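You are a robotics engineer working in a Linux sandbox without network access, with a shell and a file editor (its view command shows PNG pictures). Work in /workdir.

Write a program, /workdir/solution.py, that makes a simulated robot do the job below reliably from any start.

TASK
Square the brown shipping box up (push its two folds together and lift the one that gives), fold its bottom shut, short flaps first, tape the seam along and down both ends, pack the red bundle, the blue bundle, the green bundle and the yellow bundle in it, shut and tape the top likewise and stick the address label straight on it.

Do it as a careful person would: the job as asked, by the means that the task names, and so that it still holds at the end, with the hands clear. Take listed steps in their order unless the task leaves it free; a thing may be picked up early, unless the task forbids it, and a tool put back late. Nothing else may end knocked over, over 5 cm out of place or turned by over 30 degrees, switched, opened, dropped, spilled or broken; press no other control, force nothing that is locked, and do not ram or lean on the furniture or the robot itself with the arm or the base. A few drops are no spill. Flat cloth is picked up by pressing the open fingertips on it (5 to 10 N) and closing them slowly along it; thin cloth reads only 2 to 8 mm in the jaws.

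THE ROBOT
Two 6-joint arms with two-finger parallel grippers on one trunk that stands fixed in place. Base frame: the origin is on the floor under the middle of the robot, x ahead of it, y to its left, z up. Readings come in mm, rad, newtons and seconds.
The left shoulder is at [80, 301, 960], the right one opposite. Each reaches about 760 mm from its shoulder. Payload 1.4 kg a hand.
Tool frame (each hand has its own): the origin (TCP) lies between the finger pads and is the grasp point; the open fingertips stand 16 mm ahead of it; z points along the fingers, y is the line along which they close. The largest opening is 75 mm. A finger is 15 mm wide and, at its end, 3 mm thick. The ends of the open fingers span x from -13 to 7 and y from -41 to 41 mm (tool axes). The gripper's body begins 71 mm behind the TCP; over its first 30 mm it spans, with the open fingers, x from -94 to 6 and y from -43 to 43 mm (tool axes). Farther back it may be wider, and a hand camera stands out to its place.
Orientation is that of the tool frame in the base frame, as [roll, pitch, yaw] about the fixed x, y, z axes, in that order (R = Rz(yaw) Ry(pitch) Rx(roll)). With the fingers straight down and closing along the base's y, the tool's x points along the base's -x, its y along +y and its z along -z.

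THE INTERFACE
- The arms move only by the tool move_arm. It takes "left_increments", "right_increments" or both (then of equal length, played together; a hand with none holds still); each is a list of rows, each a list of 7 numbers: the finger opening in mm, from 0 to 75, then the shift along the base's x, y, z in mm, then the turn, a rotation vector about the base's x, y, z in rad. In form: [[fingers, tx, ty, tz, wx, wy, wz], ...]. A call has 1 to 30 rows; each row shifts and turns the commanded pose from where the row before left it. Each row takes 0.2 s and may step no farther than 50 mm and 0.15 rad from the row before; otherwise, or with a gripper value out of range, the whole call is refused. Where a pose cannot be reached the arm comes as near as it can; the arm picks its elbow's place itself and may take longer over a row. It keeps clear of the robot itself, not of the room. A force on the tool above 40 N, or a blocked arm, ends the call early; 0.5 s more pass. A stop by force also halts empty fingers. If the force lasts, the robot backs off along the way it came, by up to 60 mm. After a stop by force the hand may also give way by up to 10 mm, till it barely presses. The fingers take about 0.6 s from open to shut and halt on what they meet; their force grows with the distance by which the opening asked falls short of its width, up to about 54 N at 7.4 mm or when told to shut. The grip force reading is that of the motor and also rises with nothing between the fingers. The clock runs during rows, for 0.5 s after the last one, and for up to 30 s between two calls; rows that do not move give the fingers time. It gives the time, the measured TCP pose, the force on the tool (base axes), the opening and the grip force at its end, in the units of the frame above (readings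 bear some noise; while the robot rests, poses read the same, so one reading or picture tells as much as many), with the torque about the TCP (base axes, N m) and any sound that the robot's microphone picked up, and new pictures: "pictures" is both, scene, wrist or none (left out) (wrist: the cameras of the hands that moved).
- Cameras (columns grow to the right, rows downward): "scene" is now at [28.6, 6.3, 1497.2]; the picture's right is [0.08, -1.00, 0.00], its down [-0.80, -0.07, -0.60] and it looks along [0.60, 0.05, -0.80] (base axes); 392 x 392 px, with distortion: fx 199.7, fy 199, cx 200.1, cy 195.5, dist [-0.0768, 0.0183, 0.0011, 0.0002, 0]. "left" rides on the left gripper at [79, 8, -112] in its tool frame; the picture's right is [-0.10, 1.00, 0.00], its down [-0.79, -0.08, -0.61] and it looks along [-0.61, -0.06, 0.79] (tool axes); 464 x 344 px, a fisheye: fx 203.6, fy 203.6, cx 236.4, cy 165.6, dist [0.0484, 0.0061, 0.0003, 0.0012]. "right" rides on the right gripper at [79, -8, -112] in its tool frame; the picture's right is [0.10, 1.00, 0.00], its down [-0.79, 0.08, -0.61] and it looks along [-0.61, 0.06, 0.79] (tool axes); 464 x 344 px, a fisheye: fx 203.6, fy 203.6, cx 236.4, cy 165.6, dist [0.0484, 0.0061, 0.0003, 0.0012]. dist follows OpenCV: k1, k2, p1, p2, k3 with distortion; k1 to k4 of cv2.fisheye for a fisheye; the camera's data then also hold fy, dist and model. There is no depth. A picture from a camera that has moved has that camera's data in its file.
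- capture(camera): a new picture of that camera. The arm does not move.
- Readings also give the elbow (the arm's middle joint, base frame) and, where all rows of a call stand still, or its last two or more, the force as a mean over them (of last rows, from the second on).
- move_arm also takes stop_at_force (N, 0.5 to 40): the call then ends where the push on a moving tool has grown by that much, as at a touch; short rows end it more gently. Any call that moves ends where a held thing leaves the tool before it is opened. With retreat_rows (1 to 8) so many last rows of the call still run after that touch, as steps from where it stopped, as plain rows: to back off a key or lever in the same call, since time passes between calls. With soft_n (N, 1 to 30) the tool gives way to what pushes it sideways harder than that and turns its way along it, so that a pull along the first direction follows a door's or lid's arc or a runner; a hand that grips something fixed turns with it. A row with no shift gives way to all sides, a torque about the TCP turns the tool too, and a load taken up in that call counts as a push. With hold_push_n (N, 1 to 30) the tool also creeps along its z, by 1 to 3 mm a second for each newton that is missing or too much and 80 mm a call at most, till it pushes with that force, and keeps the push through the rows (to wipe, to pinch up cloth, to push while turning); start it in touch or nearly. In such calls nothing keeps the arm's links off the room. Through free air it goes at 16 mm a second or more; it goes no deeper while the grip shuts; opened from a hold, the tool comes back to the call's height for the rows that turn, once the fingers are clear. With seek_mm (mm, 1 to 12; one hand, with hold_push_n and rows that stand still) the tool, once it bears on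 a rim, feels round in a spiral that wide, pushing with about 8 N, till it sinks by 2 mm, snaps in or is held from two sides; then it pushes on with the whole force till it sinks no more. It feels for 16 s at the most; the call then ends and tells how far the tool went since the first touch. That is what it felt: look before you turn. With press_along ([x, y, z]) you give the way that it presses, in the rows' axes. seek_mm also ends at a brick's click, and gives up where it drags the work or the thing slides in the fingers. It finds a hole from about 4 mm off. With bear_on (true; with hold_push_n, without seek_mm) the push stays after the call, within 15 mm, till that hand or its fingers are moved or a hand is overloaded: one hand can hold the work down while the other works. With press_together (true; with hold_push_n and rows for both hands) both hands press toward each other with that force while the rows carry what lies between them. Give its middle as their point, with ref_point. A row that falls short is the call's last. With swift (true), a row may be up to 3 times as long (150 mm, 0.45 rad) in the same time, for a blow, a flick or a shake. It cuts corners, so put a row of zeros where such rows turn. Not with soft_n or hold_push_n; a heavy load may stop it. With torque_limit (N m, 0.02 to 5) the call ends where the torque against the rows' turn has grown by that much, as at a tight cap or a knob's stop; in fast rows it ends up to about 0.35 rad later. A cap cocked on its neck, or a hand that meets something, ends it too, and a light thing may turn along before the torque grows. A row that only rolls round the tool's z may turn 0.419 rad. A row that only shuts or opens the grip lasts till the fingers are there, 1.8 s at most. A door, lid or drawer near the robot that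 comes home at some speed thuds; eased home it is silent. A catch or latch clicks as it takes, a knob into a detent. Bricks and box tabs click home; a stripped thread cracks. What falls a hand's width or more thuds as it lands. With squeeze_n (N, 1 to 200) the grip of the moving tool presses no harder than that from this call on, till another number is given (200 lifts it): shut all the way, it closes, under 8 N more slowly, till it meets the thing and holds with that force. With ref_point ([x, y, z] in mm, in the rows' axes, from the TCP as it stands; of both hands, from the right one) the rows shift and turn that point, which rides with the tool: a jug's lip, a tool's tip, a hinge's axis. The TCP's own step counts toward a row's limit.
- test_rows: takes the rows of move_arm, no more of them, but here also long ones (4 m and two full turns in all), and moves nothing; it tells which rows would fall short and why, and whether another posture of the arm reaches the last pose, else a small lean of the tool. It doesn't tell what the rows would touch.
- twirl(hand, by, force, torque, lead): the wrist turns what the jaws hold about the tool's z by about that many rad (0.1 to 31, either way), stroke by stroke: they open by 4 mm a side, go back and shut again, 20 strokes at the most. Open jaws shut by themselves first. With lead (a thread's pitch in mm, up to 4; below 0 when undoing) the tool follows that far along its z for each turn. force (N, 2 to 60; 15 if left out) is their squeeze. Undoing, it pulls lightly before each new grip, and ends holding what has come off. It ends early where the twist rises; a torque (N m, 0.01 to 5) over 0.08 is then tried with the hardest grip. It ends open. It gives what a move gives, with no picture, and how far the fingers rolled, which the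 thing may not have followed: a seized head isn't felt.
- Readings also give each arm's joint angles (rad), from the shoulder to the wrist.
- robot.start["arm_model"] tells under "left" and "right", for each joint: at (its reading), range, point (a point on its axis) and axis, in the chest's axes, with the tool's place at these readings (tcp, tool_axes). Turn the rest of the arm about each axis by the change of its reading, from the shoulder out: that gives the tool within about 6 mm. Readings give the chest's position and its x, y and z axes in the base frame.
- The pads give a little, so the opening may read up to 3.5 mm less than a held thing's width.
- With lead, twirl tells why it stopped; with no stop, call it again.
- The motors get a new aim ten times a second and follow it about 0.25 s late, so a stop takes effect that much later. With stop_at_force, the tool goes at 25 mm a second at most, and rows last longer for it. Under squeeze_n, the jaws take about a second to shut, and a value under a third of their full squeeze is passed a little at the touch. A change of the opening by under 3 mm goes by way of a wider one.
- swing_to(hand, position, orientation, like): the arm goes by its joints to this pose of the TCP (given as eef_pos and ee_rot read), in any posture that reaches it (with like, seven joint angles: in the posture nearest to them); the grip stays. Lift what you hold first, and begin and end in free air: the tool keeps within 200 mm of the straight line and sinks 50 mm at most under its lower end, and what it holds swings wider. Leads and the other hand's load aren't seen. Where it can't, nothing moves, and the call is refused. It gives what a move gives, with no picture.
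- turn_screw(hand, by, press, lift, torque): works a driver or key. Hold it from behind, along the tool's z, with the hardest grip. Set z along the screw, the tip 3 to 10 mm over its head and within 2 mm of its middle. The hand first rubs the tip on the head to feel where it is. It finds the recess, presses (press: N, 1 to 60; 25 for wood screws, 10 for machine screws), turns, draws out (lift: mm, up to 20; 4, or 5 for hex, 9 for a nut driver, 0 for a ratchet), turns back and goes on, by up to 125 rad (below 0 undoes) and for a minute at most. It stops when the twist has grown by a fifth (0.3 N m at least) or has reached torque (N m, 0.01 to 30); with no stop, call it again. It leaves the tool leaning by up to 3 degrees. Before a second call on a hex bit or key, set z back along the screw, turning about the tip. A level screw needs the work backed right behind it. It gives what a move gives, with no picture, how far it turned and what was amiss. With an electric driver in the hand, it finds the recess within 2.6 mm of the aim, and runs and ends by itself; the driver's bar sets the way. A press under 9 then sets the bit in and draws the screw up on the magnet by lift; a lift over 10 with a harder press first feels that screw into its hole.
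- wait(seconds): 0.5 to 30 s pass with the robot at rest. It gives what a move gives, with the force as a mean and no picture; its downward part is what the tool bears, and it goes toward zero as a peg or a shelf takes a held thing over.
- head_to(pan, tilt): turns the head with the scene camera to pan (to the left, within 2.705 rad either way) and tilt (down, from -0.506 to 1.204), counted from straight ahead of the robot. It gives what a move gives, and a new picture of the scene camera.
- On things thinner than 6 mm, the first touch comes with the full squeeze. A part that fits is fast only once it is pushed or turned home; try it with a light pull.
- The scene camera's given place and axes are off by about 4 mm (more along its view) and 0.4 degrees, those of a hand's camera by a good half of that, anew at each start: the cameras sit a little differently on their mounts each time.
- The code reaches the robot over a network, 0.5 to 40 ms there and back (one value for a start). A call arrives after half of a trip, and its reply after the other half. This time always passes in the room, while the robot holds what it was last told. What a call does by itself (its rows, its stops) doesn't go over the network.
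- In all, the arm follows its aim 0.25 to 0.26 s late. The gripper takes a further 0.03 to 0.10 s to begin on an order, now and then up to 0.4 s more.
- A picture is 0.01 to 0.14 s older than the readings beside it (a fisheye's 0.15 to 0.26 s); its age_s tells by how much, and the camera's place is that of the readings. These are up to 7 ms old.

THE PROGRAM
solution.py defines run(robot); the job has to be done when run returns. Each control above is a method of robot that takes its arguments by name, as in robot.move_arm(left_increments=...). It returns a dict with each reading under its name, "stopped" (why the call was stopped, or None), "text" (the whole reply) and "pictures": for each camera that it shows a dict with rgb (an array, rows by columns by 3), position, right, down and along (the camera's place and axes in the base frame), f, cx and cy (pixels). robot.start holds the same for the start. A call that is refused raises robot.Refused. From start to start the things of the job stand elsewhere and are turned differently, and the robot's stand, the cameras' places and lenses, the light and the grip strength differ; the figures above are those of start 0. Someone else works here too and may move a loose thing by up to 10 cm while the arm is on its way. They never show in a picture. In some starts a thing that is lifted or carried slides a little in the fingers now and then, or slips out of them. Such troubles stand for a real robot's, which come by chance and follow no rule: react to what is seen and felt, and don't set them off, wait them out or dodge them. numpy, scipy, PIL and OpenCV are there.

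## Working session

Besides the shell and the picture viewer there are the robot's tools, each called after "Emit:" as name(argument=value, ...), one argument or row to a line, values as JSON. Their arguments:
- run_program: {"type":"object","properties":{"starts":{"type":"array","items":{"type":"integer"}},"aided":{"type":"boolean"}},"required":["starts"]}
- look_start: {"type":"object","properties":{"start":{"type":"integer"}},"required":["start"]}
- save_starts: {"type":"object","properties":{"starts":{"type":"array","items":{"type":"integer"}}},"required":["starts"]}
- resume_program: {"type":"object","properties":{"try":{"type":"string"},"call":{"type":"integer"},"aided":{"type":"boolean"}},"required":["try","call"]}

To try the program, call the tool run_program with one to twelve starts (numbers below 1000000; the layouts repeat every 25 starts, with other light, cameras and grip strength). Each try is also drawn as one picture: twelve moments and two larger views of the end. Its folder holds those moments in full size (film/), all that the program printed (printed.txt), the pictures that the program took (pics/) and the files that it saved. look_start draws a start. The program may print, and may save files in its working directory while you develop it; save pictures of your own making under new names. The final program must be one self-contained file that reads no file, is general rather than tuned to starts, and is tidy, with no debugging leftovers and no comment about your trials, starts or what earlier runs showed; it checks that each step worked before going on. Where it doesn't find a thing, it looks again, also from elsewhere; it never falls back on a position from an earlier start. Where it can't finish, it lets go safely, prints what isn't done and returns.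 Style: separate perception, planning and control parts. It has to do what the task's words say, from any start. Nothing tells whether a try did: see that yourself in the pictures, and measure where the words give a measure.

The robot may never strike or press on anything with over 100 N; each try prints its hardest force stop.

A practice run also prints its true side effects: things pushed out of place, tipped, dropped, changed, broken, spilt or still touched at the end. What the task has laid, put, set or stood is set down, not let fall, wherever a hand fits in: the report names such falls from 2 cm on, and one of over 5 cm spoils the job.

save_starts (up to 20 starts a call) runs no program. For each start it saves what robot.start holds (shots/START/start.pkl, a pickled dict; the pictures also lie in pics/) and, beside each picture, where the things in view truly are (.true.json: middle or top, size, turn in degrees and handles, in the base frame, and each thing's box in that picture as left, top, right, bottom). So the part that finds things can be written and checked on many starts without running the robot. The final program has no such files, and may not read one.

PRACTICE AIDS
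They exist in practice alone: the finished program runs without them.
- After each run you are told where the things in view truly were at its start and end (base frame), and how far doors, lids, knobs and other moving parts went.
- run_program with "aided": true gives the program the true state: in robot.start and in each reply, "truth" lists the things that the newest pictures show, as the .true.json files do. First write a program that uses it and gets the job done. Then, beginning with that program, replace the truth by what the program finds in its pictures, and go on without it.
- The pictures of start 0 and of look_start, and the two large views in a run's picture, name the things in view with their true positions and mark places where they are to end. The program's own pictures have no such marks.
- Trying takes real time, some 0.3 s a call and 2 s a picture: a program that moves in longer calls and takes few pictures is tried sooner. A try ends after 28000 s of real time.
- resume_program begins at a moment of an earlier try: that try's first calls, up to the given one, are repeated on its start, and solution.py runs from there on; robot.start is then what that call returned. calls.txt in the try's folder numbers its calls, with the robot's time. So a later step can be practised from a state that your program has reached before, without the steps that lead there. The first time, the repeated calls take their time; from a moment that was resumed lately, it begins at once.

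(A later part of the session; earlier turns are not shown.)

```bash
cd /workdir && cat src/d_planning.py src/e0_handling.py
```

```text
# ============================================================================
# Planning: reach, clearance and routes
# ============================================================================
class Trouble(Exception):
    """A step can't be done or didn't work."""


class NoRoom(Trouble):
    """No plan was found; nothing has moved."""


class Spoilt(Trouble):
    """Trying again won't mend it."""


ROOMY = 25.0                        # more clearance than this is of no further use, mm
MM_PER_RAD = 160.0                  # makes a joint's slack comparable to a clearance


def clearance(points, radii, blocks):
    """The least distance between balls (last axis) and blocks."""
    least = np.full(points.shape[:-2], 3 * ROOMY)
    low, high = points.reshape(-1, 3).min(0) - 100, points.reshape(-1, 3).max(0) + 100
    for block in blocks:
        corners = block.corners()
        if (corners.max(0) > low).all() and (corners.min(0) < high).all():
            least = np.minimum(least, (block.distance(points) - radii).min(-1))
    return least


def arm_clearance(arm, track, blocks, width=None, held=None):
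    """How far the arm stays from the blocks, the robot's body and itself, at each posture of the track."""
    points, radii = arm.outline(track, width, held)
    hand = points[:, len(LIMB_RADII):]
    upper_arm = np.array([cdist(h, p[:6]).min() for h, p in zip(hand, points)]) - LIMB_RADII[0]
    return np.minimum(upper_arm, clearance(points[:, 3:], radii[3:], blocks + BODY))


def arms_apart(arm, track, other, other_track, *hands):
    (a, ra), (b, rb) = arm.outline(track, *hands), other.outline(other_track, *hands)
    b = np.broadcast_to(b, (len(a),) + b.shape[1:])
    return np.array([(cdist(p, q) - ra[:, None] - rb).min() for p, q in zip(a, b)]) - 10


class Sweep:
    """Tool poses that an arm has to reach without touching the blocks."""

    def __init__(self, arm, poses, width, blocks=(), held=(), allow=0.0, gain=1.0):
        self.arm, self.width, self.blocks, self.held = arm, width, list(blocks), held
        self.allow, self.gain = allow, gain     # for blocks that have to be approached closely
        self.track = arm.solve(np.array(poses), rough=True)

    def reach(self):
        return MM_PER_RAD * self.arm.chain.slack(self.track).min()

    def room(self):
        track = self.track - self.arm.sag(self.track)
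        return self.gain * (self.allow + arm_clearance(self.arm, track, self.blocks, self.width, self.held).min())


class Meeting:
    """Like a sweep, but against the other arm at the start of its own."""

    def __init__(self, sweep, other):
        self.reach = sweep.reach
        self.room = lambda: 12 + arms_apart(sweep.arm, sweep.track, other.arm, other.track[:1], other.width, ()).min()


def best_few(options, count, least=3.0):
    """Of options (plan, cost, sweeps), those with the most reach and room to spare for their cost: (merit, plan)."""
    reached = [(min(ROOMY, *(s.reach() for s in sweeps)), cost, plan, sweeps) for plan, cost, sweeps in options]
    best, bar = [], -np.inf
    for spare, cost, plan, sweeps in sorted(reached, key=lambda r: r[1] - r[0]):
        for sweep in sweeps:
            if spare >= least and spare - cost > bar:
                spare = min(spare, sweep.room())
        if spare >= least and spare - cost > bar:
            best = sorted(best + [(spare - cost, plan)], key=lambda b: -b[0])[:count]
            bar = best[-1][0] if len(best) == count else bar
    return best


def choose(options, what):
    for _, plan in best_few(options, 1):
        return plan
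    raise NoRoom(f"there is no room or reach to {what}")


def joint_track(arm, postures):
    """Straight through postures in joint space, in steps that fit a row."""
    track = [postures[0]]
    for a, b in zip(postures, postures[1:]):
        way = arm.pose_at(np.linspace(a, b, 9))
        far, turn = 8 * np.max([gap(A, B) for A, B in zip(way, way[1:])], axis=0)
        track += list(np.linspace(a, b, 1 + math.ceil(max(1, far / 44, turn / 0.13, *np.abs(b - a) / 0.16)))[1:])
    return np.array(track)


def detours(arm, start, end):
    """Lists of via postures, the shortest first."""
    A, B = arm.pose_at(start), arm.pose_at(end)
    yield []
    for back, up in ((40, 0), (0, 50), (50, 50), (90, 20), (30, 110), (80, 130), (30, 200)):
        a, b = (arm.nearest(shifted(T, EZ * up - back * T[:3, 2])) for T in (A, B))
        yield from ([a], [b], [a, b])
    random = np.random.default_rng(0)
    for spread in np.linspace(0.15, 0.9, 250):
        a, b = (arm.nearest(shifted(T, (EZ * random.random() - T[:3, 2] * random.random()) * 90
                                    + random.normal(size=3) * (30, 30, 0))) for T in (A, B))
        s = random.uniform(0.2, 0.8)
        middle = (1 - s) * a + s * b + spread * (random.normal(size=6) * 0.7 + (0, -0.5, -0.2, 0, 0, 0))
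        yield [a, arm.chain.within(middle, 0.1), b]


def easing(arm, track, room):
    """By how much a track beats the clearance that it should gain on leaving its ends."""
    way = np.r_[0, np.cumsum(np.linalg.norm(np.diff(arm.pose_at(track)[:, :3, 3], axis=0), axis=1))]
    wanted = np.minimum(ROOMY, np.minimum(min(room[0], 15) + 0.12 * way, min(room[-1], 15) + 0.12 * (way[-1] - way)))
    return (room - wanted).min() + 3


def route(arm, start, end, blocks, other=None, other_posture=None):
    """A joint track that keeps clear of the blocks and the other arm, or None."""
    for vias in detours(arm, start, end):
        track = joint_track(arm, [start, *vias, end])
        for probe in (track, resampled(track, 3 * len(track))):
            if easing(arm, probe, arm_clearance(arm, probe, blocks)) < 0:
                break
        else:
            if other is None or easing(arm, track, arms_apart(arm, track, other, other_posture[None])) >= 0:
                return track
    return None


def resampled(track, count):
    s = np.linspace(0, len(track) - 1, count)
    return np.column_stack([np.interp(s, np.arange(len(track)), joint) for joint in track.T])


def routes(arms, ends, blocks):
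    """Stages ({arm: track}) that take the arms to their end postures: together if they can, else in turn."""
    left, right = (ends.get(arm, arm.aimed)[None] for arm in arms)
    if arms_apart(arms[0], left, arms[1], right)[0] < 0:
        raise NoRoom("the arms would meet")
    if len(ends) == 2:
        tracks = {arm: route(arm, arm.aimed, end, blocks) for arm, end in ends.items()}
        if all(t is not None for t in tracks.values()):
            count = max(len(t) for t in tracks.values())
            (a, ta), (b, tb) = ((arm, resampled(t, count)) for arm, t in tracks.items())
            apart = arms_apart(a, ta, b, tb)
            if apart.min() >= min(ROOMY, apart[0] - 3, apart[-1] - 3):
                return [{a: ta, b: tb}]
    for first, second in (arms, arms[::-1]):
        stages = []
        for arm, other, posture in ((first, second, second.aimed), (second, first, ends.get(first, first.aimed))):
            if arm in ends:
                stages.append({arm: route(arm, arm.aimed, ends[arm], blocks, other, posture)})
                if stages[-1][arm] is None:
                    break
        else:
            return stages
    raise NoRoom("there is no free way for the " + " and the ".join(a.name for a in ends) + " arm")


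# ============================================================================
# Planning: moving things about on the table
# ============================================================================
class Touch:
    """A hand on a thing: its pose in the thing's frame, its opening, and its way off in the thing's axes."""

    def __init__(self, arm, local, width, away=None):
        self.arm, self.local, self.width = arm, local, width
        self.away = 45 * EZ - 30 * local[:3, 2] if away is None else vec(*away)

    def at(self, frame, off=0.0):
        return frame @ shifted(self.local, off * self.away)

    def way_in(self, frame):
        return [self.at(frame, off) for off in (1, 0.6, 0.3, 0)]


class Plan:
    """The hands on a thing, and the frames through which they take it."""

    def __init__(self, touches, way=(), result=None):
        self.touches, self.way, self.result = list(touches), list(way), result
        self.arms = [t.arm for t in self.touches]


def footprint(parts, margin=0.0):
    return np.vstack([type(p)(p.place, 2 * p.half + (0, 2 * margin, 0)).filling(30) for p in parts if p.half[2]])


class TablePlanner:
    """Chooses grasps, and places for the flat box, the bundles and the tape gun."""
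    FIXED = ("leaflet", "feeder")
    TAPING_GRASP = pose((40, 0, -6), ry(-10) @ rz(180) @ DOWN)      # the only way round that reaches the box's ends

    def __init__(self, left, right, scene):
        self.left, self.right, self.scene = left, right, scene

    @property
    def station(self):
        """Where the box is worked on."""
        return vec(np.clip(self.scene.places["table"][0, 3] + 120, 435, 470), 25, TABLE)

    @staticmethod
    def parked(arm):
        """Out of the scene camera's view."""
        return pose((200, 560 * arm.side, 1000), rz(50 * arm.side) @ DOWN)

    def vantage_points(self):
        """Tool poses from which both hand cameras see the flat box and the instruction card, in varied postures."""
        target = self.scene.box.foot[:3, 3] + (90, 0, 20)

        def looking(arm, x, y, z, roll):
            eye = vec(x, y * arm.side, z)
            return placed(eye, aim(target - eye, -EZ) @ rz(roll * arm.side) @ ry(18), (79, 0, -112))

        cameras = [(450, 400, 930, 0), (450, 280, 1000, 45), (250, 250, 1000, 90),
                   (250, 100, 1000, -90), (250, -50, 1000, 0), (250, 250, 1000, -90)]
        return [{self.left: looking(self.left, *cameras[a]), self.right: looking(self.right, *cameras[b])}
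                for a, b in ((2, 5), (1, 3), (0, 4), (4, 0), (3, 1), (5, 2))]

    def lookouts(self, name):
        """A hand, and poses from which its camera sees what the box may hide from the head."""
        arm = self.left if name in BUNDLES else self.right
        return arm, [pose((x, y * arm.side, 960), rz(turn * arm.side) @ ry(-pitch) @ DOWN)
                     for x, y, turn, pitch in ((440, 320, -30, 10), (260, 400, 0, -10))]

    def way_out(self, arm):
        """A short straight way to more room."""
        T, things = arm.goal, self.scene.blocks()
        if Sweep(arm, [T], arm.grip, things, None).room() > 2 * ROOMY:
            return T
        ways = [60 * unit(up * EZ - back * T[:3, 2] + aside * arm.side * EY)
                for up, back, aside in ((1, 0, 0), (1, 1, 0), (0, 1, 0), (1, 0, 2), (1, 1, 1))]
        options = [(shifted(T, way), 0, [Sweep(arm, [shifted(T, way / 2), shifted(T, way)], arm.grip, things, None)])
                   for way in ways]
        return best_few(options, 1, -np.inf)[0][1]

    def sweeps(self, arm, poses, width, *without, held=()):
        """The poses against the things, and against the table, which the hand may come closer to."""
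        return [Sweep(arm, poses, width, self.scene.only("table"), allow=1.0, gain=4.0),
                Sweep(arm, poses, width, self.scene.blocks("table", *without), held)]

    def room_at(self, points, places, blocks):
        """For each place of a thing, how far its points stay from the blocks, and its middle from the table's rim."""
        points = apply(np.array(places), points)
        top = self.scene.only("table")[0]
        inside = -top.excess(apply(inv(top.place), points.mean(1)))[:, :2].max(1)
        return np.minimum(inside - 48, clearance(points, 0, blocks))

    def in_the_way(self, name, zone):
        return clearance(apply(self.scene.frame(name), footprint(PARTS[name])), 0, zone) < 0

    def neighbours(self, name):
        """The box and the bundles that lie close to a bundle, the nearest first."""
        points = apply(self.scene.frame(name), footprint(PARTS[name]))
        gaps = {other: min(block.distance(points).min() for block in self.scene.only(other))
                for other in ("box", *BUNDLES) if other != name and other not in self.scene.packed and self.scene.knows(other)}
        return [other for other in sorted(gaps, key=gaps.get) if gaps[other] < 150]

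    def grasps(self, name, pitches=(0, 15, 30, 42, 50), offsets=(0, -25, -45), place=None):
        """The best ways to take a bundle or the gun where it lies, or from a given place: (merit, touch)."""
        def option(arm, local, width, cost):
            touch = Touch(arm, local, width)
            return touch, cost, self.sweeps(arm, touch.way_in(self.scene.frame(name) if place is None else place), width, name)

        if name == "gun":
            options = [option(self.right, pose((u, 0, -4), ry(-pitch) @ DOWN), width, 0.05 * (pitch - u - width))
                       for pitch, u, width in product(pitches, (30, 10), (55, 42))]
        else:
            options = [option(self.left, pose(R=rz(turn)) @ placed((u, 0, -8), ry(-pitch) @ DOWN, NAIL), width,
                              -0.1 * u - 0.5 * (width - 72))
                       for turn, pitch, u, width in product((0, 180), pitches, offsets, (72, 60))]
        return best_few(options, 8 if place is None else 1)

    def taping_grasp(self):
        return Touch(self.right, self.TAPING_GRASP, 55, (-8, 0, 58))

    def take_gun(self):
        touch = self.taping_grasp()
        sweeps = self.sweeps(self.right, touch.way_in(self.scene.frame("gun")), touch.width, "gun")
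        return choose([(Plan([touch]), 0, sweeps)], "take the tape gun")

    def free_places(self, name, zone, for_use=False, without=()):
        """Places outside the zone, each with a cost that is low if the thing can be taken there for its use."""
        arm, height = (self.right, 29) if name == "gun" else (self.left, 17)
        radii, turns = ((range(230, 561, 25), (-112, -98, -85, -72, -35, 0, 35, 72, 85, 98, 112)) if name == "gun" else
                        (range(290, 511, 27), (-30, 0, 30, 150, 180, 210)))
        places = np.array([pose((*arm.chain.base[:2], TABLE + height), rz(way)) @ pose(EX * radius, rz(turn))
                           for radius in radii for way in np.arange(-70, 70, 1500 / radius) for turn in turns])
        things, points = self.scene.blocks(name, "table", *without), footprint(PARTS[name])
        places = places[self.room_at(points[::9], places, things + zone) > -20]
        room = np.minimum(self.room_at(points, places, things) - 8, self.room_at(points, places, zone))
        if name == "gun":
            ways = places[:, None] @ np.array(self.taping_grasp().way_in(pose()))
            spare = MM_PER_RAD * arm.chain.slack(arm.solve(ways, rough=True)).min(1)
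            spare = np.minimum(spare, arm_clearance(arm, arm.solve(ways[:, -1]), things, 55, ()))
        else:
            spare = clearance(apply(places, footprint(PARTS[name], 18)), 0, things)
        costs = 12 * ramp(spare, 22, 8) + 20 * (spare < 8) + 6 * ramp(room, 20, 6)
        return [(place, cost) for place, cost, free in zip(places, costs, room > 6) if free and not (for_use and cost > 20)]

    def setting_down(self, name, touch, place):
        return [Sweep(touch.arm, touch.way_in(place), min(touch.width, 62), self.scene.blocks("table", name))]

    def move(self, name, places, grasps=None):
        """Take a thing to one of the places (with their costs)."""
        now = grasps[0][1].arm.goal if grasps else self.scene.frame(name)
        places = sorted(((place, cost + 0.01 * gap(now, place)[0]) for place, cost in places), key=lambda p: p[1])
        return choose(((Plan([touch], [place]), cost - merit, self.setting_down(name, touch, place))
                       for merit, touch in grasps or self.grasps(name) for place, cost in places[:250]),
                      f"move the {NAMES[name]}")

    def rake(self, name, zone):
        """Press on a bundle that can't be grasped where it lies, and draw it nearer and into line with the arm."""
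        arm, now = self.left, self.scene.frame(name)
        things, out = self.scene.blocks(name, "table"), bearing(now[:3, 3] - arm.chain.base)
        ways, options = [], []
        for heading, far, turn in product((*range(-90, 91, 15), 120, 150, 180, 210, 240), (40, 80, 120, 170), range(-50, 51, 25)):
            way = between(now, nudged(now, *(rz(out + heading) @ EX * -far)[:2], turn), 5)
            room = self.room_at(footprint(PARTS[name]), way, things)
            if room[1:].min() > min(room[0] - 1, 8):
                reach = way[-1][:3, 3] - arm.chain.base
                askew = abs(wrap(bearing(way[-1][:3, 0]) - bearing(reach), 180))
                beside = self.room_at(footprint(PARTS[name], 18), way[-1:], things + zone)[0]
                awkward = max(0, math.hypot(*reach[:2]) + 2 * askew - 570, 320 - math.hypot(*reach[:2]))
                ways.append((0.15 * awkward + 12 * ramp(beside, 15, -15) + 0.02 * far, way))
        for cost, way in sorted(ways, key=lambda w: w[0])[:50]:
            merit = max([-10, *(merit for merit, _ in self.grasps(name, (10, 30, 48), (0, -45), way[-1]))])
            for pitch, u in product((12, 30, 38, 45, 50), (-48, -25, 0, 25, 48)):
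                touch = Touch(arm, placed((u, 0, 17), now[:3, :3].T @ rz(out) @ ry(-pitch) @ DOWN, NAIL), 24)
                poses = [touch.at(now, 1), *(touch.at(frame) for frame in way)]
                odd = abs(u) / 12 + np.interp(pitch, (12, GRIPPING, 45, 50), (4, 0, 5, 30))
                options.append((Plan([touch], way[1:]), cost + odd - merit, self.sweeps(arm, poses, touch.width, name)))
        return choose(options, f"draw the {NAMES[name]} nearer")
```

```bash
cd /workdir && cat src/g0_handling.py src/f_control.py
```

```text
# ============================================================================
# Control: looking, grasping and recovering
# ============================================================================
class Handler:
    """What all steps of the job share."""
    GRIPPED = {"gun": (22, (110, 10, 0), 4.0), **{c: (44, (0, 0, 0), 0.8) for c in BUNDLES}}   # width, middle, weight

    def __init__(self, robot):
        self.scene = Scene()
        self.rig, self.eyes = Rig(robot, self.scene), Eyes(self.scene)
        self.arms = self.left, self.right = self.rig.left, self.rig.right
        self.plan = Planner(self.left, self.right, self.scene)

    def attempt(self, step, *args, tries=4):
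        """Do a step; if it goes wrong, let go and begin it anew from what is seen."""
        for remaining in reversed(range(tries)):
            try:
                return step(*args)
            except Trouble as trouble:
                if not remaining or isinstance(trouble, Spoilt):
                    raise
                print(f"Trying again: {trouble}.")
                self.let_go()

    def let_go(self):
        """Stop pushing, back off, and set down whatever is still held."""
        rig = self.rig
        for arm in self.arms:
            if arm.load and arm.width < self.GRIPPED[arm.thing][0] / 2:
                arm.carry(None)
            arm.grip = arm.grip if arm.thing else max(arm.grip, min(arm.width + 14, OPEN))
        with suppress(Trouble):
            rig.press({arm: EASE for arm in self.arms}, rest=3)
        with suppress(Trouble):
            rig.move({arm: self.plan.way_out(arm) for arm in self.arms}, step=15)
        for arm in 3 * self.arms:
            if arm.load:
                with suppress(Trouble):
                    self.set_aside(arm)
        with suppress(Trouble):
            self.park(*(arm for arm in self.arms if not arm.thing))

    def park(self, *arms):
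        self.rig.travel({arm: self.plan.parked(arm) for arm in arms})

    def views(self, *arms, show_held=False):
        return [self.rig.view(camera, show_held) for camera in ("scene", *(arm.name for arm in arms))]

    def locate(self, name, *arms):
        """Find a thing with the scene camera and these arms' cameras. If need be, look from elsewhere, and tell so."""
        rig = self.rig
        if name == "box":       # the hands' cameras are too close to it to be of much use
            sighting = self.eyes.find(name, self.views())
            if sighting and sighting.shown > 0.4:
                return True
        if self.eyes.find(name, self.views(*arms)):
            return True
        self.park(*(arm for arm in self.arms if arm.idle))
        (arm, lookouts), found = self.plan.lookouts(name), self.eyes.find(name, self.views())
        for lookout in lookouts if arm.idle else ():
            with suppress(NoRoom):
                if not found:
                    rig.travel({arm: lookout})
                    found = self.eyes.find(name, self.views(arm))
                    self.park(arm)
        for pan in (0.45 * arm.side, -0.45 * arm.side):
            if not found:
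                rig.turn_head(pan)
                found = self.eyes.find(name, self.views())
                rig.turn_head(0.0)
        if not found:
            raise Trouble(f"the {NAMES[name]} isn't to be seen")
        return False

    def approach(self, name, planning, *args):
        """Bring the hands close to a thing, and look again from there: it may have been moved meanwhile."""
        self.locate(name)
        stayed = False
        for _ in range(4):
            plan, before = planning(*args), self.scene.frame(name)
            self.hover(plan, before)
            if stayed:      # it lies where it did, but didn't show from here
                self.eyes.find(name, self.views(*plan.arms))
            hovering = stayed or self.locate(name, *plan.arms)
            now = self.scene.frame(name)
            stayed = near(before, now, 18, 0.12)
            if hovering and stayed:
                plan = planning(*args)
                if not all(near(t.arm.goal, t.at(now, 1), 45, 0.3) for t in plan.touches):
                    self.hover(plan, now)
                self.reach(plan, now, 1)
                self.rig.settle(*plan.arms)
                return plan
        raise Trouble(f"the {NAMES[name]} doesn't stay where it was seen")

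    def hover(self, plan, frame):
        goals = {arm: self.plan.parked(arm) for arm in self.arms if arm.idle}
        for touch in plan.touches:
            if touch.arm.load:
                raise Trouble(f"the {NAMES[touch.arm.thing]} hasn't been set down")
            goals[touch.arm], touch.arm.grip = touch.at(frame, 1), touch.width
        self.rig.travel(goals)

    def reach(self, plan, frame, off=0.0, step=15, rest=0):
        for touch in plan.touches:
            touch.arm.grip = touch.width
        self.rig.move({t.arm: t.at(frame, off) for t in plan.touches}, step, rest)

    def follow(self, plan, step=15):
        self.rig.move({t.arm: [t.at(frame) for frame in plan.way] for t in plan.touches}, step, rest=2)

    def pick(self, name, planning, *args):
        plan = self.approach(name, planning, *args)
        (touch,), (arm,), frame = plan.touches, plan.arms, self.scene.frame(name)
        self.reach(plan, frame, rest=1)
        for _ in range(2):
            self.rig.settle(arm, within=3, rounds=1)
            if arm.pose[2, 3] > arm.goal[2, 3] + 12:
                raise Trouble(f"the fingers came down on top of the {NAMES[name]}")
        self.rig.jaws({arm: SHUT}, rows=5)
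        width, middle, weight = self.GRIPPED[name]
        if not width * 0.7 < arm.width < width + 6:
            raise Trouble(f"the jaws shut to {arm.width:.0f} mm on the {NAMES[name]}")
        del self.scene.places[name]
        arm.carry(name, touch.local, (middle, weight))
        self.rig.move({arm: [shifted(touch.at(frame), EZ * 20), touch.at(frame, 1)]}, 15)
        if name == "gun" and ((arm.pose - arm.goal) @ inv(arm.grasp) @ (*ROLLER, 1))[2] > 6:
            self.rig.move({arm: (touch.at(frame), -4 * EZ)}, 12, rest=1)        # the hand rode high: it bore too little
            self.release(arm, touch.width)
            self.scene.put(name, frame)
            raise Trouble("the tape gun slid in the jaws")
        return plan

    def check_grasp(self, arm):
        grasp = self.eyes.grasp(arm, self.views(arm, show_held=True))
        far, turn = gap(grasp, arm.grasp)
        arm.carry(arm.thing, grasp, self.GRIPPED[arm.thing][1:])
        if far > 30 or turn > 0.25:
            raise Trouble(f"the {NAMES[arm.thing]} has slid in the jaws")

    def put(self, arm, place):
        name = arm.thing
        touch = Touch(arm, arm.grasp, arm.width + 16)
        self.rig.travel({arm: touch.at(place, 1)})
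        self.rig.settle(arm)
        self.rig.move({arm: [shifted(touch.at(place), EZ * 20), shifted(touch.at(place), -EZ)]}, 12, rest=1)
        self.release(arm, touch.width)
        self.scene.put(name, place)
        self.rig.move({arm: touch.at(place, 1)}, 20)

    def release(self, arm, width):
        arm.carry(None)
        self.rig.press({arm: EASE})
        self.rig.jaws({arm: width})

    def set_aside(self, arm):
        grasp = [(0, Touch(arm, arm.grasp, arm.width + 16))]
        places = self.plan.free_places(arm.thing, self.plan.work_zone())
        places += [(place, cost + 40) for place, cost in self.plan.free_places(arm.thing, [])]
        self.put(arm, self.plan.move(arm.thing, places, grasp).way[0])

    def shift(self, name, zone, for_use=False):
        """Take a bundle or the gun out of the zone, or at least nearer."""
        try:
            plan = self.pick(name, lambda: self.plan.move(name, self.plan.free_places(name, zone, for_use)))
        except NoRoom:
            if name == "gun" or self.plan.grasps(name):
                raise
            self.drag(name, self.approach(name, self.plan.rake, name, zone), 5)
        else:
            self.put(plan.arms[0], plan.way[0])

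    def clear(self, zone, names):
        """Make room: move these things out of the zone, as far as that can be done."""
        shifts = dict.fromkeys(names, 0)
        while True:
            self.park(*self.arms)
            view = self.views()
            blocking = [n for n in names if self.eyes.find(n, view) and self.plan.in_the_way(n, zone) and shifts[n] < 3]
            for name in sorted(blocking, key=shifts.get):
                with suppress(NoRoom):
                    self.shift(name, zone)
                    shifts[name] += 1
                    break
            else:
                return

    def drag(self, name, plan, newtons):
        """Press on a thing and slide it over the table."""
        frame = self.scene.frame(name)
        self.reach(plan, frame, step=12)
        for arm in plan.arms:
            arm.push_point = NAIL
        self.rig.press({arm: -EZ * newtons for arm in plan.arms}, rest=2)
        ahead = {t.arm: (t.at(plan.way[-1]) - t.at(frame))[:3, 3] for t in plan.touches}
        self.rig.press({arm: newtons * (0.3 * way / max(np.linalg.norm(way), 20) - EZ) for arm, way in ahead.items()}, rest=0)
        self.follow(plan, 12)
        self.rig.press({arm: -EZ * newtons for arm in plan.arms})
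        self.rig.press({arm: EASE for arm in plan.arms})
        self.scene.put(name, plan.way[-1])
        self.rig.move({t.arm: [shifted(t.arm.goal, EZ * 15), t.at(plan.way[-1], 1)] for t in plan.touches}, 15)


# ============================================================================
# Control
# ============================================================================
class Arm:
    """One arm: its calibrated kinematics, its readings and what it was last told."""
    FLEX = np.radians([0, 0.055, 0.02, 0.45, 0, 0])      # unsensed bending, rad per N m
    PLAY = np.radians([0, 0, 0, 0, 0.3, 0.45])           # play that a load takes up
    LAG = vec(5, 7, 10, 10, 11, 10) / 1000               # how far friction lets a joint trail,
    LOAD_LAG = vec(1.5, 1.5, 1.5, 6, 6, 6) / 1000        # and by how much more for each N m
    DROOP = vec(0, 2, 5, 0, 0, 0) / 1000
    STIFFNESS = vec(80, 80, 80, 10, 10, 10)              # N m per rad

    def __init__(self, name, model, reply):
        self.name = name
        self.side = 1 if name == "left" else -1
        self.chain = Chain(model, np.array(reply["chest position"]))
        self.offsets, self.shift, self.mount = np.zeros(6), np.zeros(3), np.eye(4)
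        self.carry(None)
        self.push_point = TIP
        self.trim = np.zeros(6)
        self.read(reply)
        self.grip = min(self.width, OPEN)
        self.rebase()

    def read(self, reply):
        n = self.name
        self.q = np.array(reply[n + "_joint angles"])[Chain.USED]
        self.reported = pose(reply[n + "_eef_pos"], Rotation.from_euler("xyz", reply[n + "_ee_rot"]).as_matrix())
        self.force = np.array(reply.get(n + "_mean force", reply[n + "_ft_force"]))
        self.width = reply[n + "_grip_width"]

    def carry(self, thing, grasp=None, load=None):
        """Note what the hand holds: its name, the tool's pose in its frame, and its middle and weight."""
        self.thing, self.grasp = thing, grasp
        self.held = [part.at(inv(grasp)) for part in PARTS[thing]] if thing else []
        self.load = load and (apply(inv(grasp), load[0]), load[1])

    @property
    def idle(self):
        return not (self.thing or self.push.any())

    @property
    def burdened(self):
        return bool(self.load) and self.load[1] > 2

    def rebase(self):
        """Take the arm's aim to be where it now stands."""
        self.aimed, self.trend = self.q.copy(), np.zeros(6)
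        self.push = self.pushing = EASE     # force to exert, in base axes, and how far it has been built up
        self.told = self.chain.forward(self.q)[0]

    def torques(self, q, own=True):
        T, points, axes = self.chain.forward(q)
        weights = [((T @ (*self.load[0], 1))[..., :3], self.load[1], 6)] if self.load else []
        if own:
            weights += [((T @ (-40, 0, -110, 1))[..., :3], 8.8, 6), (points[..., 4, :], 3.9, 4),
                        (points[..., 3, :], 5.9, 3), (points[..., 2, :], 12.8, 2)]
        torque = np.zeros(np.shape(q))
        for place, newtons, joints in weights:
            lever = (place[..., None, :] - points) / 1000
            torque += newtons * (lever[..., 0] * axes[..., 1] - lever[..., 1] * axes[..., 0]) * (np.arange(6) < joints)
        return torque

    def sag(self, q):
        torque = self.torques(q)
        return self.FLEX * torque + self.PLAY * np.tanh(torque / 0.1)

    def yielding(self, q, arrived):
        """How far beyond q the motors have to aim in order to get there, or to stay once friction helps."""
        T, points, axes = self.chain.forward(q)
        pushing = np.cross(axes, apply(T, self.push_point) - points) @ self.pushing / 1000
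        bearing_up = pushing - self.torques(q, own=False)
        trend = -0.6 * np.tanh(bearing_up / 0.2) if arrived else self.trend
        friction = (self.LAG + self.LOAD_LAG * np.abs(pushing - self.torques(q))) * trend
        return self.trim - self.DROOP + friction + bearing_up / self.STIFFNESS

    def pose_at(self, q):
        return pose(self.shift) @ self.chain.forward(q + self.offsets + self.sag(q))[0]

    @property
    def pose(self):
        return self.pose_at(self.q)

    @property
    def goal(self):
        return self.pose_at(self.aimed)

    def solve(self, T, rough=False):
        """Joint readings that put the true tool at T; out of range if there are none."""
        q = self.chain.inverse(pose(-self.shift) @ T) - self.offsets
        return q if rough else q - self.sag(q)

    def nearest(self, T):
        return self.chain.within(self.solve(T), 0.08)

    def outline(self, track, width=None, held=None):
        """Middles and radii of balls that outline the arm, the hand and what it holds, for each posture."""
        T, points, axes = self.chain.forward(track + self.offsets + self.sag(track))
        local = np.vstack([hand_outline(round(self.width if width is None else width)),
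                           *(p.filling() for p in (self.held if held is None else held))])
        middles = np.concatenate([limb_outline(points, axes, self.chain.sense), apply(T, local)], -2)
        return middles + self.shift, np.r_[LIMB_RADII, np.zeros(len(local))]

    def row(self, q, push=None, arrived=False):
        """The next row of a move, so that the joints come to rest at q."""
        if push is not None:
            self.push = push
        self.trend = np.clip(self.trend + (q - self.aimed) / 0.006, -1, 1)
        self.trim = self.trim * math.exp(-np.abs(q - self.aimed).max() / 0.5)
        self.aimed = q
        change = self.push - self.pushing
        self.pushing = self.pushing + change * min(1, 3.0 / max(np.linalg.norm(change), 0.1))
        ahead = self.chain.within(q + self.yielding(q, arrived), 0.015)
        T, before = self.chain.forward(ahead)[0], self.told
        far, turn = gap(before, T)
        self.told = T = blend(before, T, min(1, 49 / max(far, 1), 0.147 / max(turn, 0.01)))
        return [float(v) for v in (min(self.grip, OPEN), *(T[:3, 3] - before[:3, 3]), *rotvec(T[:3, :3] @ before[:3, :3].T))]


class Rig:
    """Both arms and the cameras, in true (calibrated) coordinates."""

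    def __init__(self, robot, scene):
        self.robot, self.scene = robot, scene
        self.arms = {h: Arm(h, robot.start["arm_model"][h], robot.start) for h in HANDS}
        self.left, self.right = self.arms["left"], self.arms["right"]
        self.head_mount = np.eye(4)
        self.reply, self.heard, self.adrift, self.rested = robot.start, "", set(), True

    def note(self, reply):
        self.heard += str(reply.get("heard") or "")
        if "left_eef_pos" in reply:
            self.reply = reply
            for arm in self.arms.values():
                arm.read(reply)
        return reply

    def adopt(self, calibration):
        self.head_mount = calibration.error(calibration.result("scene"))
        for name, arm in self.arms.items():
            arm.offsets, arm.shift, mount = np.split(calibration.result(name), (6, 9))
            arm.mount = calibration.error(mount)

    def turn_head(self, pan):
        self.note(self.robot.head_to(pan=pan, tilt=0.99))
        self.wait(0.5)

    def view(self, camera, show_held=False):
        if camera != "scene" and not self.rested:       # its pictures come late, and would show the arm still swinging
            self.wait(0.5)
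        view = View(self.note(self.robot.capture(camera=camera))["pictures"][camera], camera)
        if camera == "scene":
            view.pose = view.nominal @ self.head_mount
        else:
            arm = self.arms[camera]
            view.q, view.nominal = arm.q + arm.sag(arm.q), inv(arm.reported) @ view.pose
            view.pose = arm.pose @ view.nominal @ arm.mount
        for arm in self.arms.values():
            view.hide(*arm.outline(arm.q, held=() if show_held else None))
        return view

    def play(self, tracks, rest=0):
        """Run tracks ({arm: [(joints, push), ...]}) together."""
        count = max(len(t) for t in tracks.values()) + rest
        for first in range(0, count, 28):
            part = {a: [t[min(i, len(t) - 1)] for i in range(first, min(first + 28, count))] for a, t in tracks.items()}
            stopped, aims = self.send(part)
            if stopped and "blocked;" in stopped and any(a.burdened for a in self.arms.values()):
                stopped, _ = self.send({arm: [end] * 6 for arm, end in aims.items()})   # its sag may pass for a block
            if stopped:
                raise Trouble(f"the robot stopped a move ({stopped})")

    def send(self, tracks):
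        """One call. Tells why it was stopped, if it was, and where the arms were to end."""
        rows = {arm: [arm.row(*stop) for stop in track] for arm, track in tracks.items()}
        if any(arm.burdened for arm in tracks):
            for arm in tracks:
                rows[arm] += [arm.row(arm.aimed), arm.row(arm.aimed, arrived=arm.burdened)]
        aims = {arm: (arm.aimed, arm.push) for arm in self.arms.values()}
        try:
            reply = self.note(self.robot.move_arm(**{a.name + "_increments": r for a, r in rows.items()}))
        except self.robot.Refused as refusal:
            reply = {"stopped": f"refused: {refusal}"}
        self.rested = False
        stopped = reply["stopped"] or ("out of reach" if "hand out of reach" in reply["text"] else None)
        if stopped:
            self.adrift = set(self.arms.values())
            for arm in self.adrift:
                if f"({arm.name} hand): the held thing left" in stopped:
                    arm.carry(None)
                arm.rebase()
        return stopped, aims

    def anchor(self):
        """Rows count from the robot's commanded pose, which a stop leaves uncertain: set it outright."""
        for arm in sorted(self.adrift, key=lambda a: a.side):
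            with suppress(self.robot.Refused):
                turn = Rotation.from_matrix(arm.told[:3, :3]).as_euler("xyz")
                reply = self.robot.swing_to(hand=arm.name, position=arm.told[:3, 3].tolist(), orientation=turn.tolist(),
                                            like=list(self.reply[arm.name + "_joint angles"]))
                if not self.note(reply)["stopped"]:
                    self.adrift.remove(arm)

    def move(self, paths, step=30.0, rest=0):
        """Straight lines through {arm: stop or stops}, by step mm a row. A stop is a pose or (pose, push)."""
        stops = {a: [(a.goal, a.push)] for a in paths}
        for arm, path in paths.items():
            for stop in path if isinstance(path, list) else [path]:
                stops[arm].append(stop if isinstance(stop, tuple) else (stop, stops[arm][-1][1]))
        tracks = {a: [] for a in paths}
        for k in range(1, max(len(p) for p in stops.values())):
            legs = {a: (*p[min(k - 1, len(p) - 1)], *p[min(k, len(p) - 1)]) for a, p in stops.items()}
            far, turn, harder = np.max([(*gap(A, B), np.linalg.norm(b - a)) for A, a, B, b in legs.values()], axis=0)
            count = max(1, math.ceil(max(far / step, turn / min(0.12, step / 200), harder / 3)))
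            for arm, (A, push_a, B, push_b) in legs.items():
                for s in np.arange(1, count + 1) / count:
                    q = arm.solve(blend(A, B, s))
                    if arm.chain.slack(q) < -0.1:
                        raise Trouble(f"the {arm.name} arm can't reach {B[:3, 3].round()}")
                    tracks[arm].append((arm.chain.within(q), (1 - s) * push_a + s * push_b))
        self.play(tracks, rest)

    def withdraw(self, arm, *shifts):
        """Stop pushing, and go through places shifted from here, or as near to them as the joints allow."""
        way = [arm.pose_at(arm.nearest(shifted(arm.goal, shift))) for shift in shifts]
        self.move({arm: [(arm.goal, EASE), *way]}, 20)

    def travel(self, goals, without=()):
        """Go to tool poses ({arm: pose}) by a way that touches nothing."""
        self.anchor()
        ends = {arm: arm.solve(T) for arm, T in goals.items() if not near(arm.goal, T, 1, 0.01)}
        for arm, q in ends.items():
            if arm.chain.slack(q) < -0.05:
                raise NoRoom(f"the {arm.name} arm can't reach {goals[arm][:3, 3].round()}")
        for stage in routes((self.left, self.right), ends, self.scene.blocks(*without)):
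            self.play({arm: list(zip(track[1:])) for arm, track in stage.items()}, rest=1)

    def jaws(self, widths, rows=3):
        for arm, width in widths.items():
            arm.grip = float(width)
        self.play({a: [(a.aimed,)] * rows for a in widths})

    def press(self, pushes, rest=1):
        """Change the pushes ({arm: force}) on the spot."""
        self.move({arm: (arm.goal, push) for arm, push in pushes.items()}, rest=rest)

    def wait(self, seconds):
        self.note(self.robot.wait(seconds=seconds))
        self.rested = True

    def settle(self, *arms, within=2.0, rounds=2):
        """In free air: take out what the arms still lie off their goals."""
        for _ in range(rounds):
            off = [a for a in arms if max(np.multiply(gap(a.pose, a.goal), (1, 120))) > within]
            if not off:
                return
            for arm in off:
                arm.trim = arm.trim + 0.8 * (arm.aimed - arm.q)
            self.play({a: [(a.aimed,)] for a in off})
```

```bash
cd /workdir && sed -n 1,270p src/g1_job.py
```

```text
# ============================================================================
# Control: the steps of the job
# ============================================================================
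class Job(Handler):
    def __init__(self, robot):
        super().__init__(robot)
        self.loose, self.gun_home, self.label_spot = ["gun", *BUNDLES], None, None
        self.lane = self.steering = 0.0     # how far left of the seam the roller should run, and how much more it is told

    def steps(self):
        def shutting(end):
            return [(f"folding the {end} shut", self.fold_flaps), (f"taping the {end}", self.tape)]

        return [("looking the table over", self.survey),
                ("making room", self.make_room),
                ("squaring the box up", self.square),
                ("standing the box bottom up", self.stand_up),
                *shutting("bottom"),
                ("turning the box over", self.turn_over),
                *((f"packing the {NAMES[name]}", self.pack, name) for name in BUNDLES),
                *shutting("top"),
                ("sticking the label on", self.label),
                ("putting the tape gun back", self.put_gun_back)]

    def survey(self):
        """Find everything, and calibrate the arms on the flat box and the instruction card."""
        rig, scene = self.rig, self.scene
        self.park(*self.arms)
        rig.turn_head(0.0)
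        views = self.views()
        self.eyes.survey(views[0])
        for name in NAMES:
            if not self.eyes.find(name, views):
                self.locate(name)
        for goals in self.plan.vantage_points():
            with suppress(NoRoom):
                rig.travel(goals)
                views += [rig.view(hand) for hand in HANDS]
        self.park(*self.arms)
        calibration = Calibration(rig.arms, views, scene.box.foot, scene.places["leaflet"])
        if np.median(calibration.agreement) < 0.6 or calibration.agreement[0] < 0.5:
            raise Trouble("the cameras' views of the box don't agree")
        rig.adopt(calibration)
        foot, scene.places["leaflet"] = calibration.things(calibration.values)
        scene.put("box", foot)
        views = self.views()
        scene.places["table"] = find_table(views[0])
        for name in NAMES:
            self.eyes.find(name, views)
        self.eyes.lit_card, self.gun_home = self.eyes.brightness(views[0], scene.box), scene.frame("gun")

    def make_room(self):
        """Clear the things from around the flat box, and slide it to where both hands reach it well."""
        self.locate("box")
        foot = self.plan.squaring_place()
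        self.clear(self.plan.work_zone() + self.plan.squaring_zone(foot), self.loose)
        for _ in range(3):
            if near(self.scene.box.foot, foot, 16, 0.07):
                return
            self.drag("box", self.approach("box", self.plan.slide, foot), 7)
            self.scene.box = self.scene.box.changed(shear=min(self.scene.box.shear, 10))    # the hands flatten it
            self.locate("box", *self.arms)
        raise Trouble("the flat box doesn't slide")

    def square(self):
        """Push the folds together, lift the right one, and bend the walls past square so that they stay there."""
        if self.scene.box.shear > Carton.FLAT:
            if self.is_square():
                return
            self.make_room()
        plan = self.approach("box", self.plan.squaring)
        box, flat = self.scene.box, self.scene.box.raised(Carton.FLAT)
        self.left.push_point, self.right.push_point = TIP, FOLD_FINGER - 8 * EZ
        self.reach(plan, box.foot, 0.15, rest=1)
        self.rig.settle(*self.arms)
        self.reach(plan, box.foot, step=8)
        if box.shear < 27:
            self.scene.box = flat.raised(15)
            self.open_folds(flat)
        self.overbend(flat)
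        if not self.is_square():
            raise Trouble("the box doesn't stay square")

    def is_square(self):
        return self.eyes.shear(self.views(), [self.scene.box.raised(angle) for angle in (85, 50, 15)]) > 72

    def open_folds(self, flat):
        """The creases give only to a hard push. It has to ease as they do, or the box would snap open."""
        for giving in (7, 11):
            stages = [(2, 0), (2, 28)], [(giving, 28)], [(15, 17), (22, 11), (32, 7), (45, 4)]      # shear, push
            for stage, step in zip(stages, (5, 4, 7)):
                self.rig.move({self.left: [bracing(flat, n) for _, n in stage],
                               self.right: [lifting(flat, *stop) for stop in stage]}, step, rest=3)
            if self.eyes.shear(self.views(), [flat.raised(angle) for angle in (10, 40)]) > 27:
                return
            self.rig.move({self.right: [lifting(flat, angle, 4) for angle in (30, 15, 2)]}, 12)
        self.scene.box = flat
        raise Trouble("the box doesn't open")

    def overbend(self, flat):
        rig, left, right = self.rig, self.left, self.right
        rising = [lifting(flat, angle, 2) for angle in range(54, 100, 9) if angle > self.scene.box.shear]
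        rig.move({left: bracing(flat, 2), right: [*rising, lifting(flat, 100, 1, 3)]}, 12)
        rig.withdraw(left, *np.array([(-10, 45, 50), (-60, 190, 150)]) @ flat.foot[:3, :3].T)
        rig.move({right: [lifting(flat, angle, 1, 2) for angle in range(105, 136, 5)]}, 12)
        rig.wait(4)
        easing_off = zip(range(130, 79, -10), (8, 12, 12, 15, 26, 45))
        rig.move({right: [lifting(flat, angle, up=up) for angle, up in easing_off]}, 10)
        rig.withdraw(right, (-50, -120, 20))

    def stand_up(self):
        if not self.scene.box.upright:
            self.clear(self.plan.work_zone() + self.plan.turning_zone(self.scene.box.foot), self.loose)
            self.quarter_turn([(self.plan.folding_place @ pose(R=rz(90)), -8), *self.plan.feet(9)])

    def true_up(self):
        """With both ends open the box skews easily, and would then collapse. A squeeze by open hands sets it square."""
        scene, place, across = self.scene, self.plan.folding_place, pose(R=rz(90))
        self.locate("box")
        for remaining in reversed(range(4)):
            skew = self.eyes.shear(self.views(), [scene.box.settled().changed(shear=a) for a in (90, 76, 104)]) - 90
            if not remaining or abs(skew) < 5 and near(scene.box.foot, place, 25, 0.08):
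                break
            scene.box = scene.box.changed(foot=scene.box.foot @ across, stance=rz(-90))
            with suppress(NoRoom):
                self.tip(0, [(place @ across, 0)])
        scene.box = scene.box.changed(shear=90.0)

    def turn_over(self):
        """Two quarter turns bring the taped bottom down."""
        feet = self.plan.feet(0)
        self.clear(self.plan.work_zone() + self.plan.turning_zone(feet[0][0]), self.loose)
        while self.scene.box.lower != Carton.SHUT:
            if abs(self.scene.box.yaw) > 10:
                self.tip(0, feet)
            self.quarter_turn(feet)

    def quarter_turn(self, feet):
        with suppress(NoRoom):
            return self.tip(90, feet)
        self.tip(0, self.plan.turning_feet(feet))
        self.tip(90, feet)

    def tip(self, angle, feet):
        """Squeeze the box between the hands, turn it and set it down."""
        plan = self.approach("box", self.plan.turn, angle, feet)
        before = self.scene.box
        self.reach(plan, before.foot, step=7)
        for arm in self.arms:
            arm.push_point = NAIL
        for way in ([before.foot], plan.way):
            self.rig.move({t.arm: [(t.at(frame), -7.5 * t.arm.side * frame[:3, 1]) for frame in way]
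                           for t in plan.touches}, 13, rest=2)
        self.rig.press({arm: EASE for arm in self.arms}, rest=2)
        self.scene.box = plan.result
        self.reach(plan, plan.way[-1], 1)
        if angle and not self.eyes.turned(self.views()[0], plan.result, before.changed(foot=feet[0][0])):
            raise Trouble("the box didn't turn with the hands")

    def bring_box(self, feet, leeway=(32, 0.15)):
        """See to it that the upright box stands near the first of the feet, or at least on one of them."""
        self.locate("box")
        if not near(self.scene.box.foot, feet[0][0], *leeway):
            if self.scene.box.upper == Carton.SHUT:
                self.tip(0, feet)
            else:
                self.swing(feet[0][0])

    def swing(self, foot, *bends):
        """Pinch a flap, bend it to one of these angles, if any, and turn the box by it."""
        rig, left, right = self.rig, self.left, self.right
        plan = self.approach("box", self.plan.swing, foot, bends)
        box = self.scene.box
        self.reach(plan, box.foot, rest=1)
        rig.jaws({left: SHUT}, rows=4)
        if not 1 < left.width < 8:
            raise Trouble(f"the jaws shut to {left.width:.0f} mm on the flap")
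        self.scene.box = plan.result.changed(foot=blend(box.foot, foot, 0.5))
        if bends:
            rig.move({left: plan.way[1:5]}, 12, rest=6)
        if right.push.any():
            rig.withdraw(right, *np.array([(20, 0, 40), (150, 0, 50)]) @ box.foot[:3, :3].T)
        rig.move({left: plan.way[5:-1]}, 20, rest=2)
        self.scene.box = plan.result
        rig.jaws({left: plan.touches[0].width})
        rig.move({left: plan.way[-1]}, 20)

    def stroke(self, plan, arm, angles, newtons):
        """The stops that take a hand with its flap through angles, pushing so hard at each."""
        box, (k, posing) = self.scene.box, plan.result[arm]
        arm.push_point = RIGHT_NAIL if arm.grip else NAIL
        return [(box.foot @ posing(a), -n * (box.foot @ box.flap(k, a))[:3, 0]) for a, n in np.broadcast(angles, newtons)]

    def fold(self, plan, strokes, step=12, rest=2):
        self.rig.move({arm: self.stroke(plan, arm, *strokes[arm]) for arm in plan.arms if arm in strokes}, step, rest=rest)

    def on_flap(self, arm, k):
        """At what angle the fingertips stand about a flap's hinge, and how far from it."""
        out, _, up = apply(inv(self.scene.box.foot @ self.scene.box.flap(k, 0)) @ arm.pose, arm.push_point)
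        return deg(math.atan2(-out, up)), math.hypot(out, up)

    def note_flap(self, k, angle):
        self.scene.box = self.scene.box.bent(k, angle)

    def fold_flaps(self):
        """A long flap jams on short ones that spring up, so it is tucked over them while a hand keeps them down."""
        along = self.plan.taping_feet
        if self.scene.packed and self.scene.box.upper == Carton.OPEN:
            with suppress(NoRoom):      # the box has stood on this flap; leaning in, it would block the short ones
                self.swing(self.scene.box.foot, -14)
        if self.scene.box.upper[2] < 34:
            self.fold_short_flaps()
            self.swing(along[0][0], 72, 69, 66, 62)
        self.bring_box(along, (45, 0.2))
        self.fold_long_flaps()

    def fold_short_flaps(self):
        """Crease the short flaps as far as the contents allow. The right hand stays on its flap."""
        left, right = self.arms
        if self.scene.box.upper == self.scene.box.lower == Carton.OPEN:
            self.true_up()
        self.bring_box([(self.plan.folding_place, 0)], (32, 0.1))
        limit, firmly = (103, 7) if self.scene.packed else (152, 3.5)
        jobs = {right: (0, -8, limit)} if self.scene.box.upper[2] else {left: (1, -8, 152), right: (0, -8, limit)}
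        plan = self.approach("box", self.plan.flaps, jobs)
        for k in (0, 1):
            self.note_flap(k, 88)
        angles = np.arange(2, 153, 10)
        newtons = np.interp(angles, (0, 55), (0, 3.5))
        self.fold(plan, {left: (angles, newtons),
                         right: (np.minimum(angles, limit), np.where(angles > limit, firmly, newtons))})
        self.rig.wait(4)
        short = [arm for arm, (k, *_) in jobs.items() if self.on_flap(arm, k)[0] < (88, 132)[k]]
        angles = np.arange(140, 50, -12)
        self.fold(plan, {left: (angles, 0), right: (np.clip(angles, 100, limit), firmly / 2)}, 15, 0)
        if short:
            raise Trouble(f"the {short[0].name} short flap doesn't fold far enough")

    def fold_long_flaps(self):
        """Crease the long flaps in turn. The left hand stays astride its edge, so that the right can't shove the box."""
        rig, left, right, rests = self.rig, self.left, self.right, self.scene.box.upper
        plan = self.approach("box", self.plan.flaps, {left: (2, rests[2] - 8, 90), right: (3, rests[3] - 8, 90)})
        self.fold(plan, {left: ([rests[2]], 0), right: ([rests[3]], 0)}, rest=0)
        self.fold(plan, {left: (np.linspace(rests[2], 90, 8), np.linspace(1, 8, 8))})
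        self.check_long_flap(left, 2)
        stops = self.stroke(plan, right, np.linspace(rests[3], 90, 12), [3, *np.linspace(5, 8, 11)])
        astride = self.stroke(plan, left, [90], 0)[0][0]
        rig.move({left: (astride, -11 * EZ)})
        rig.move({right: stops, left: [(astride, push * (-0.8, -0.8, 0) - 11 * EZ) for _, push in stops]}, 12, rest=2)
        self.check_long_flap(right, 3)
        rig.wait(3)
        self.fold(plan, dict.fromkeys(self.arms, (range(90, 20, -10), (4, 2, 1, 0, 0, 0, 0))), 15, 0)

    def check_long_flap(self, arm, k):
        self.locate("box")
        angle, radius = self.on_flap(arm, k)
        if abs(angle - 90) > 19 or not 35 < radius < 92:
            self.note_flap(k, 0.8 * self.scene.box.upper[k])
            for arm in self.arms:
                self.rig.withdraw(arm, self.scene.box.foot[:3, :3] @ (0, 70 * arm.side, 60))
            raise Trouble("a long flap jams")
        self.note_flap(k, Carton.AJAR[k])

    def take_gun(self):
        """Take the gun the way round that taping needs; turn it on the table first if that is out of reach."""
        for zone in (self.plan.work_zone(), []):
            with suppress(NoRoom):
                return self.pick("gun", self.plan.take_gun)
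            with suppress(NoRoom):
                self.shift("gun", zone, for_use=True)
```

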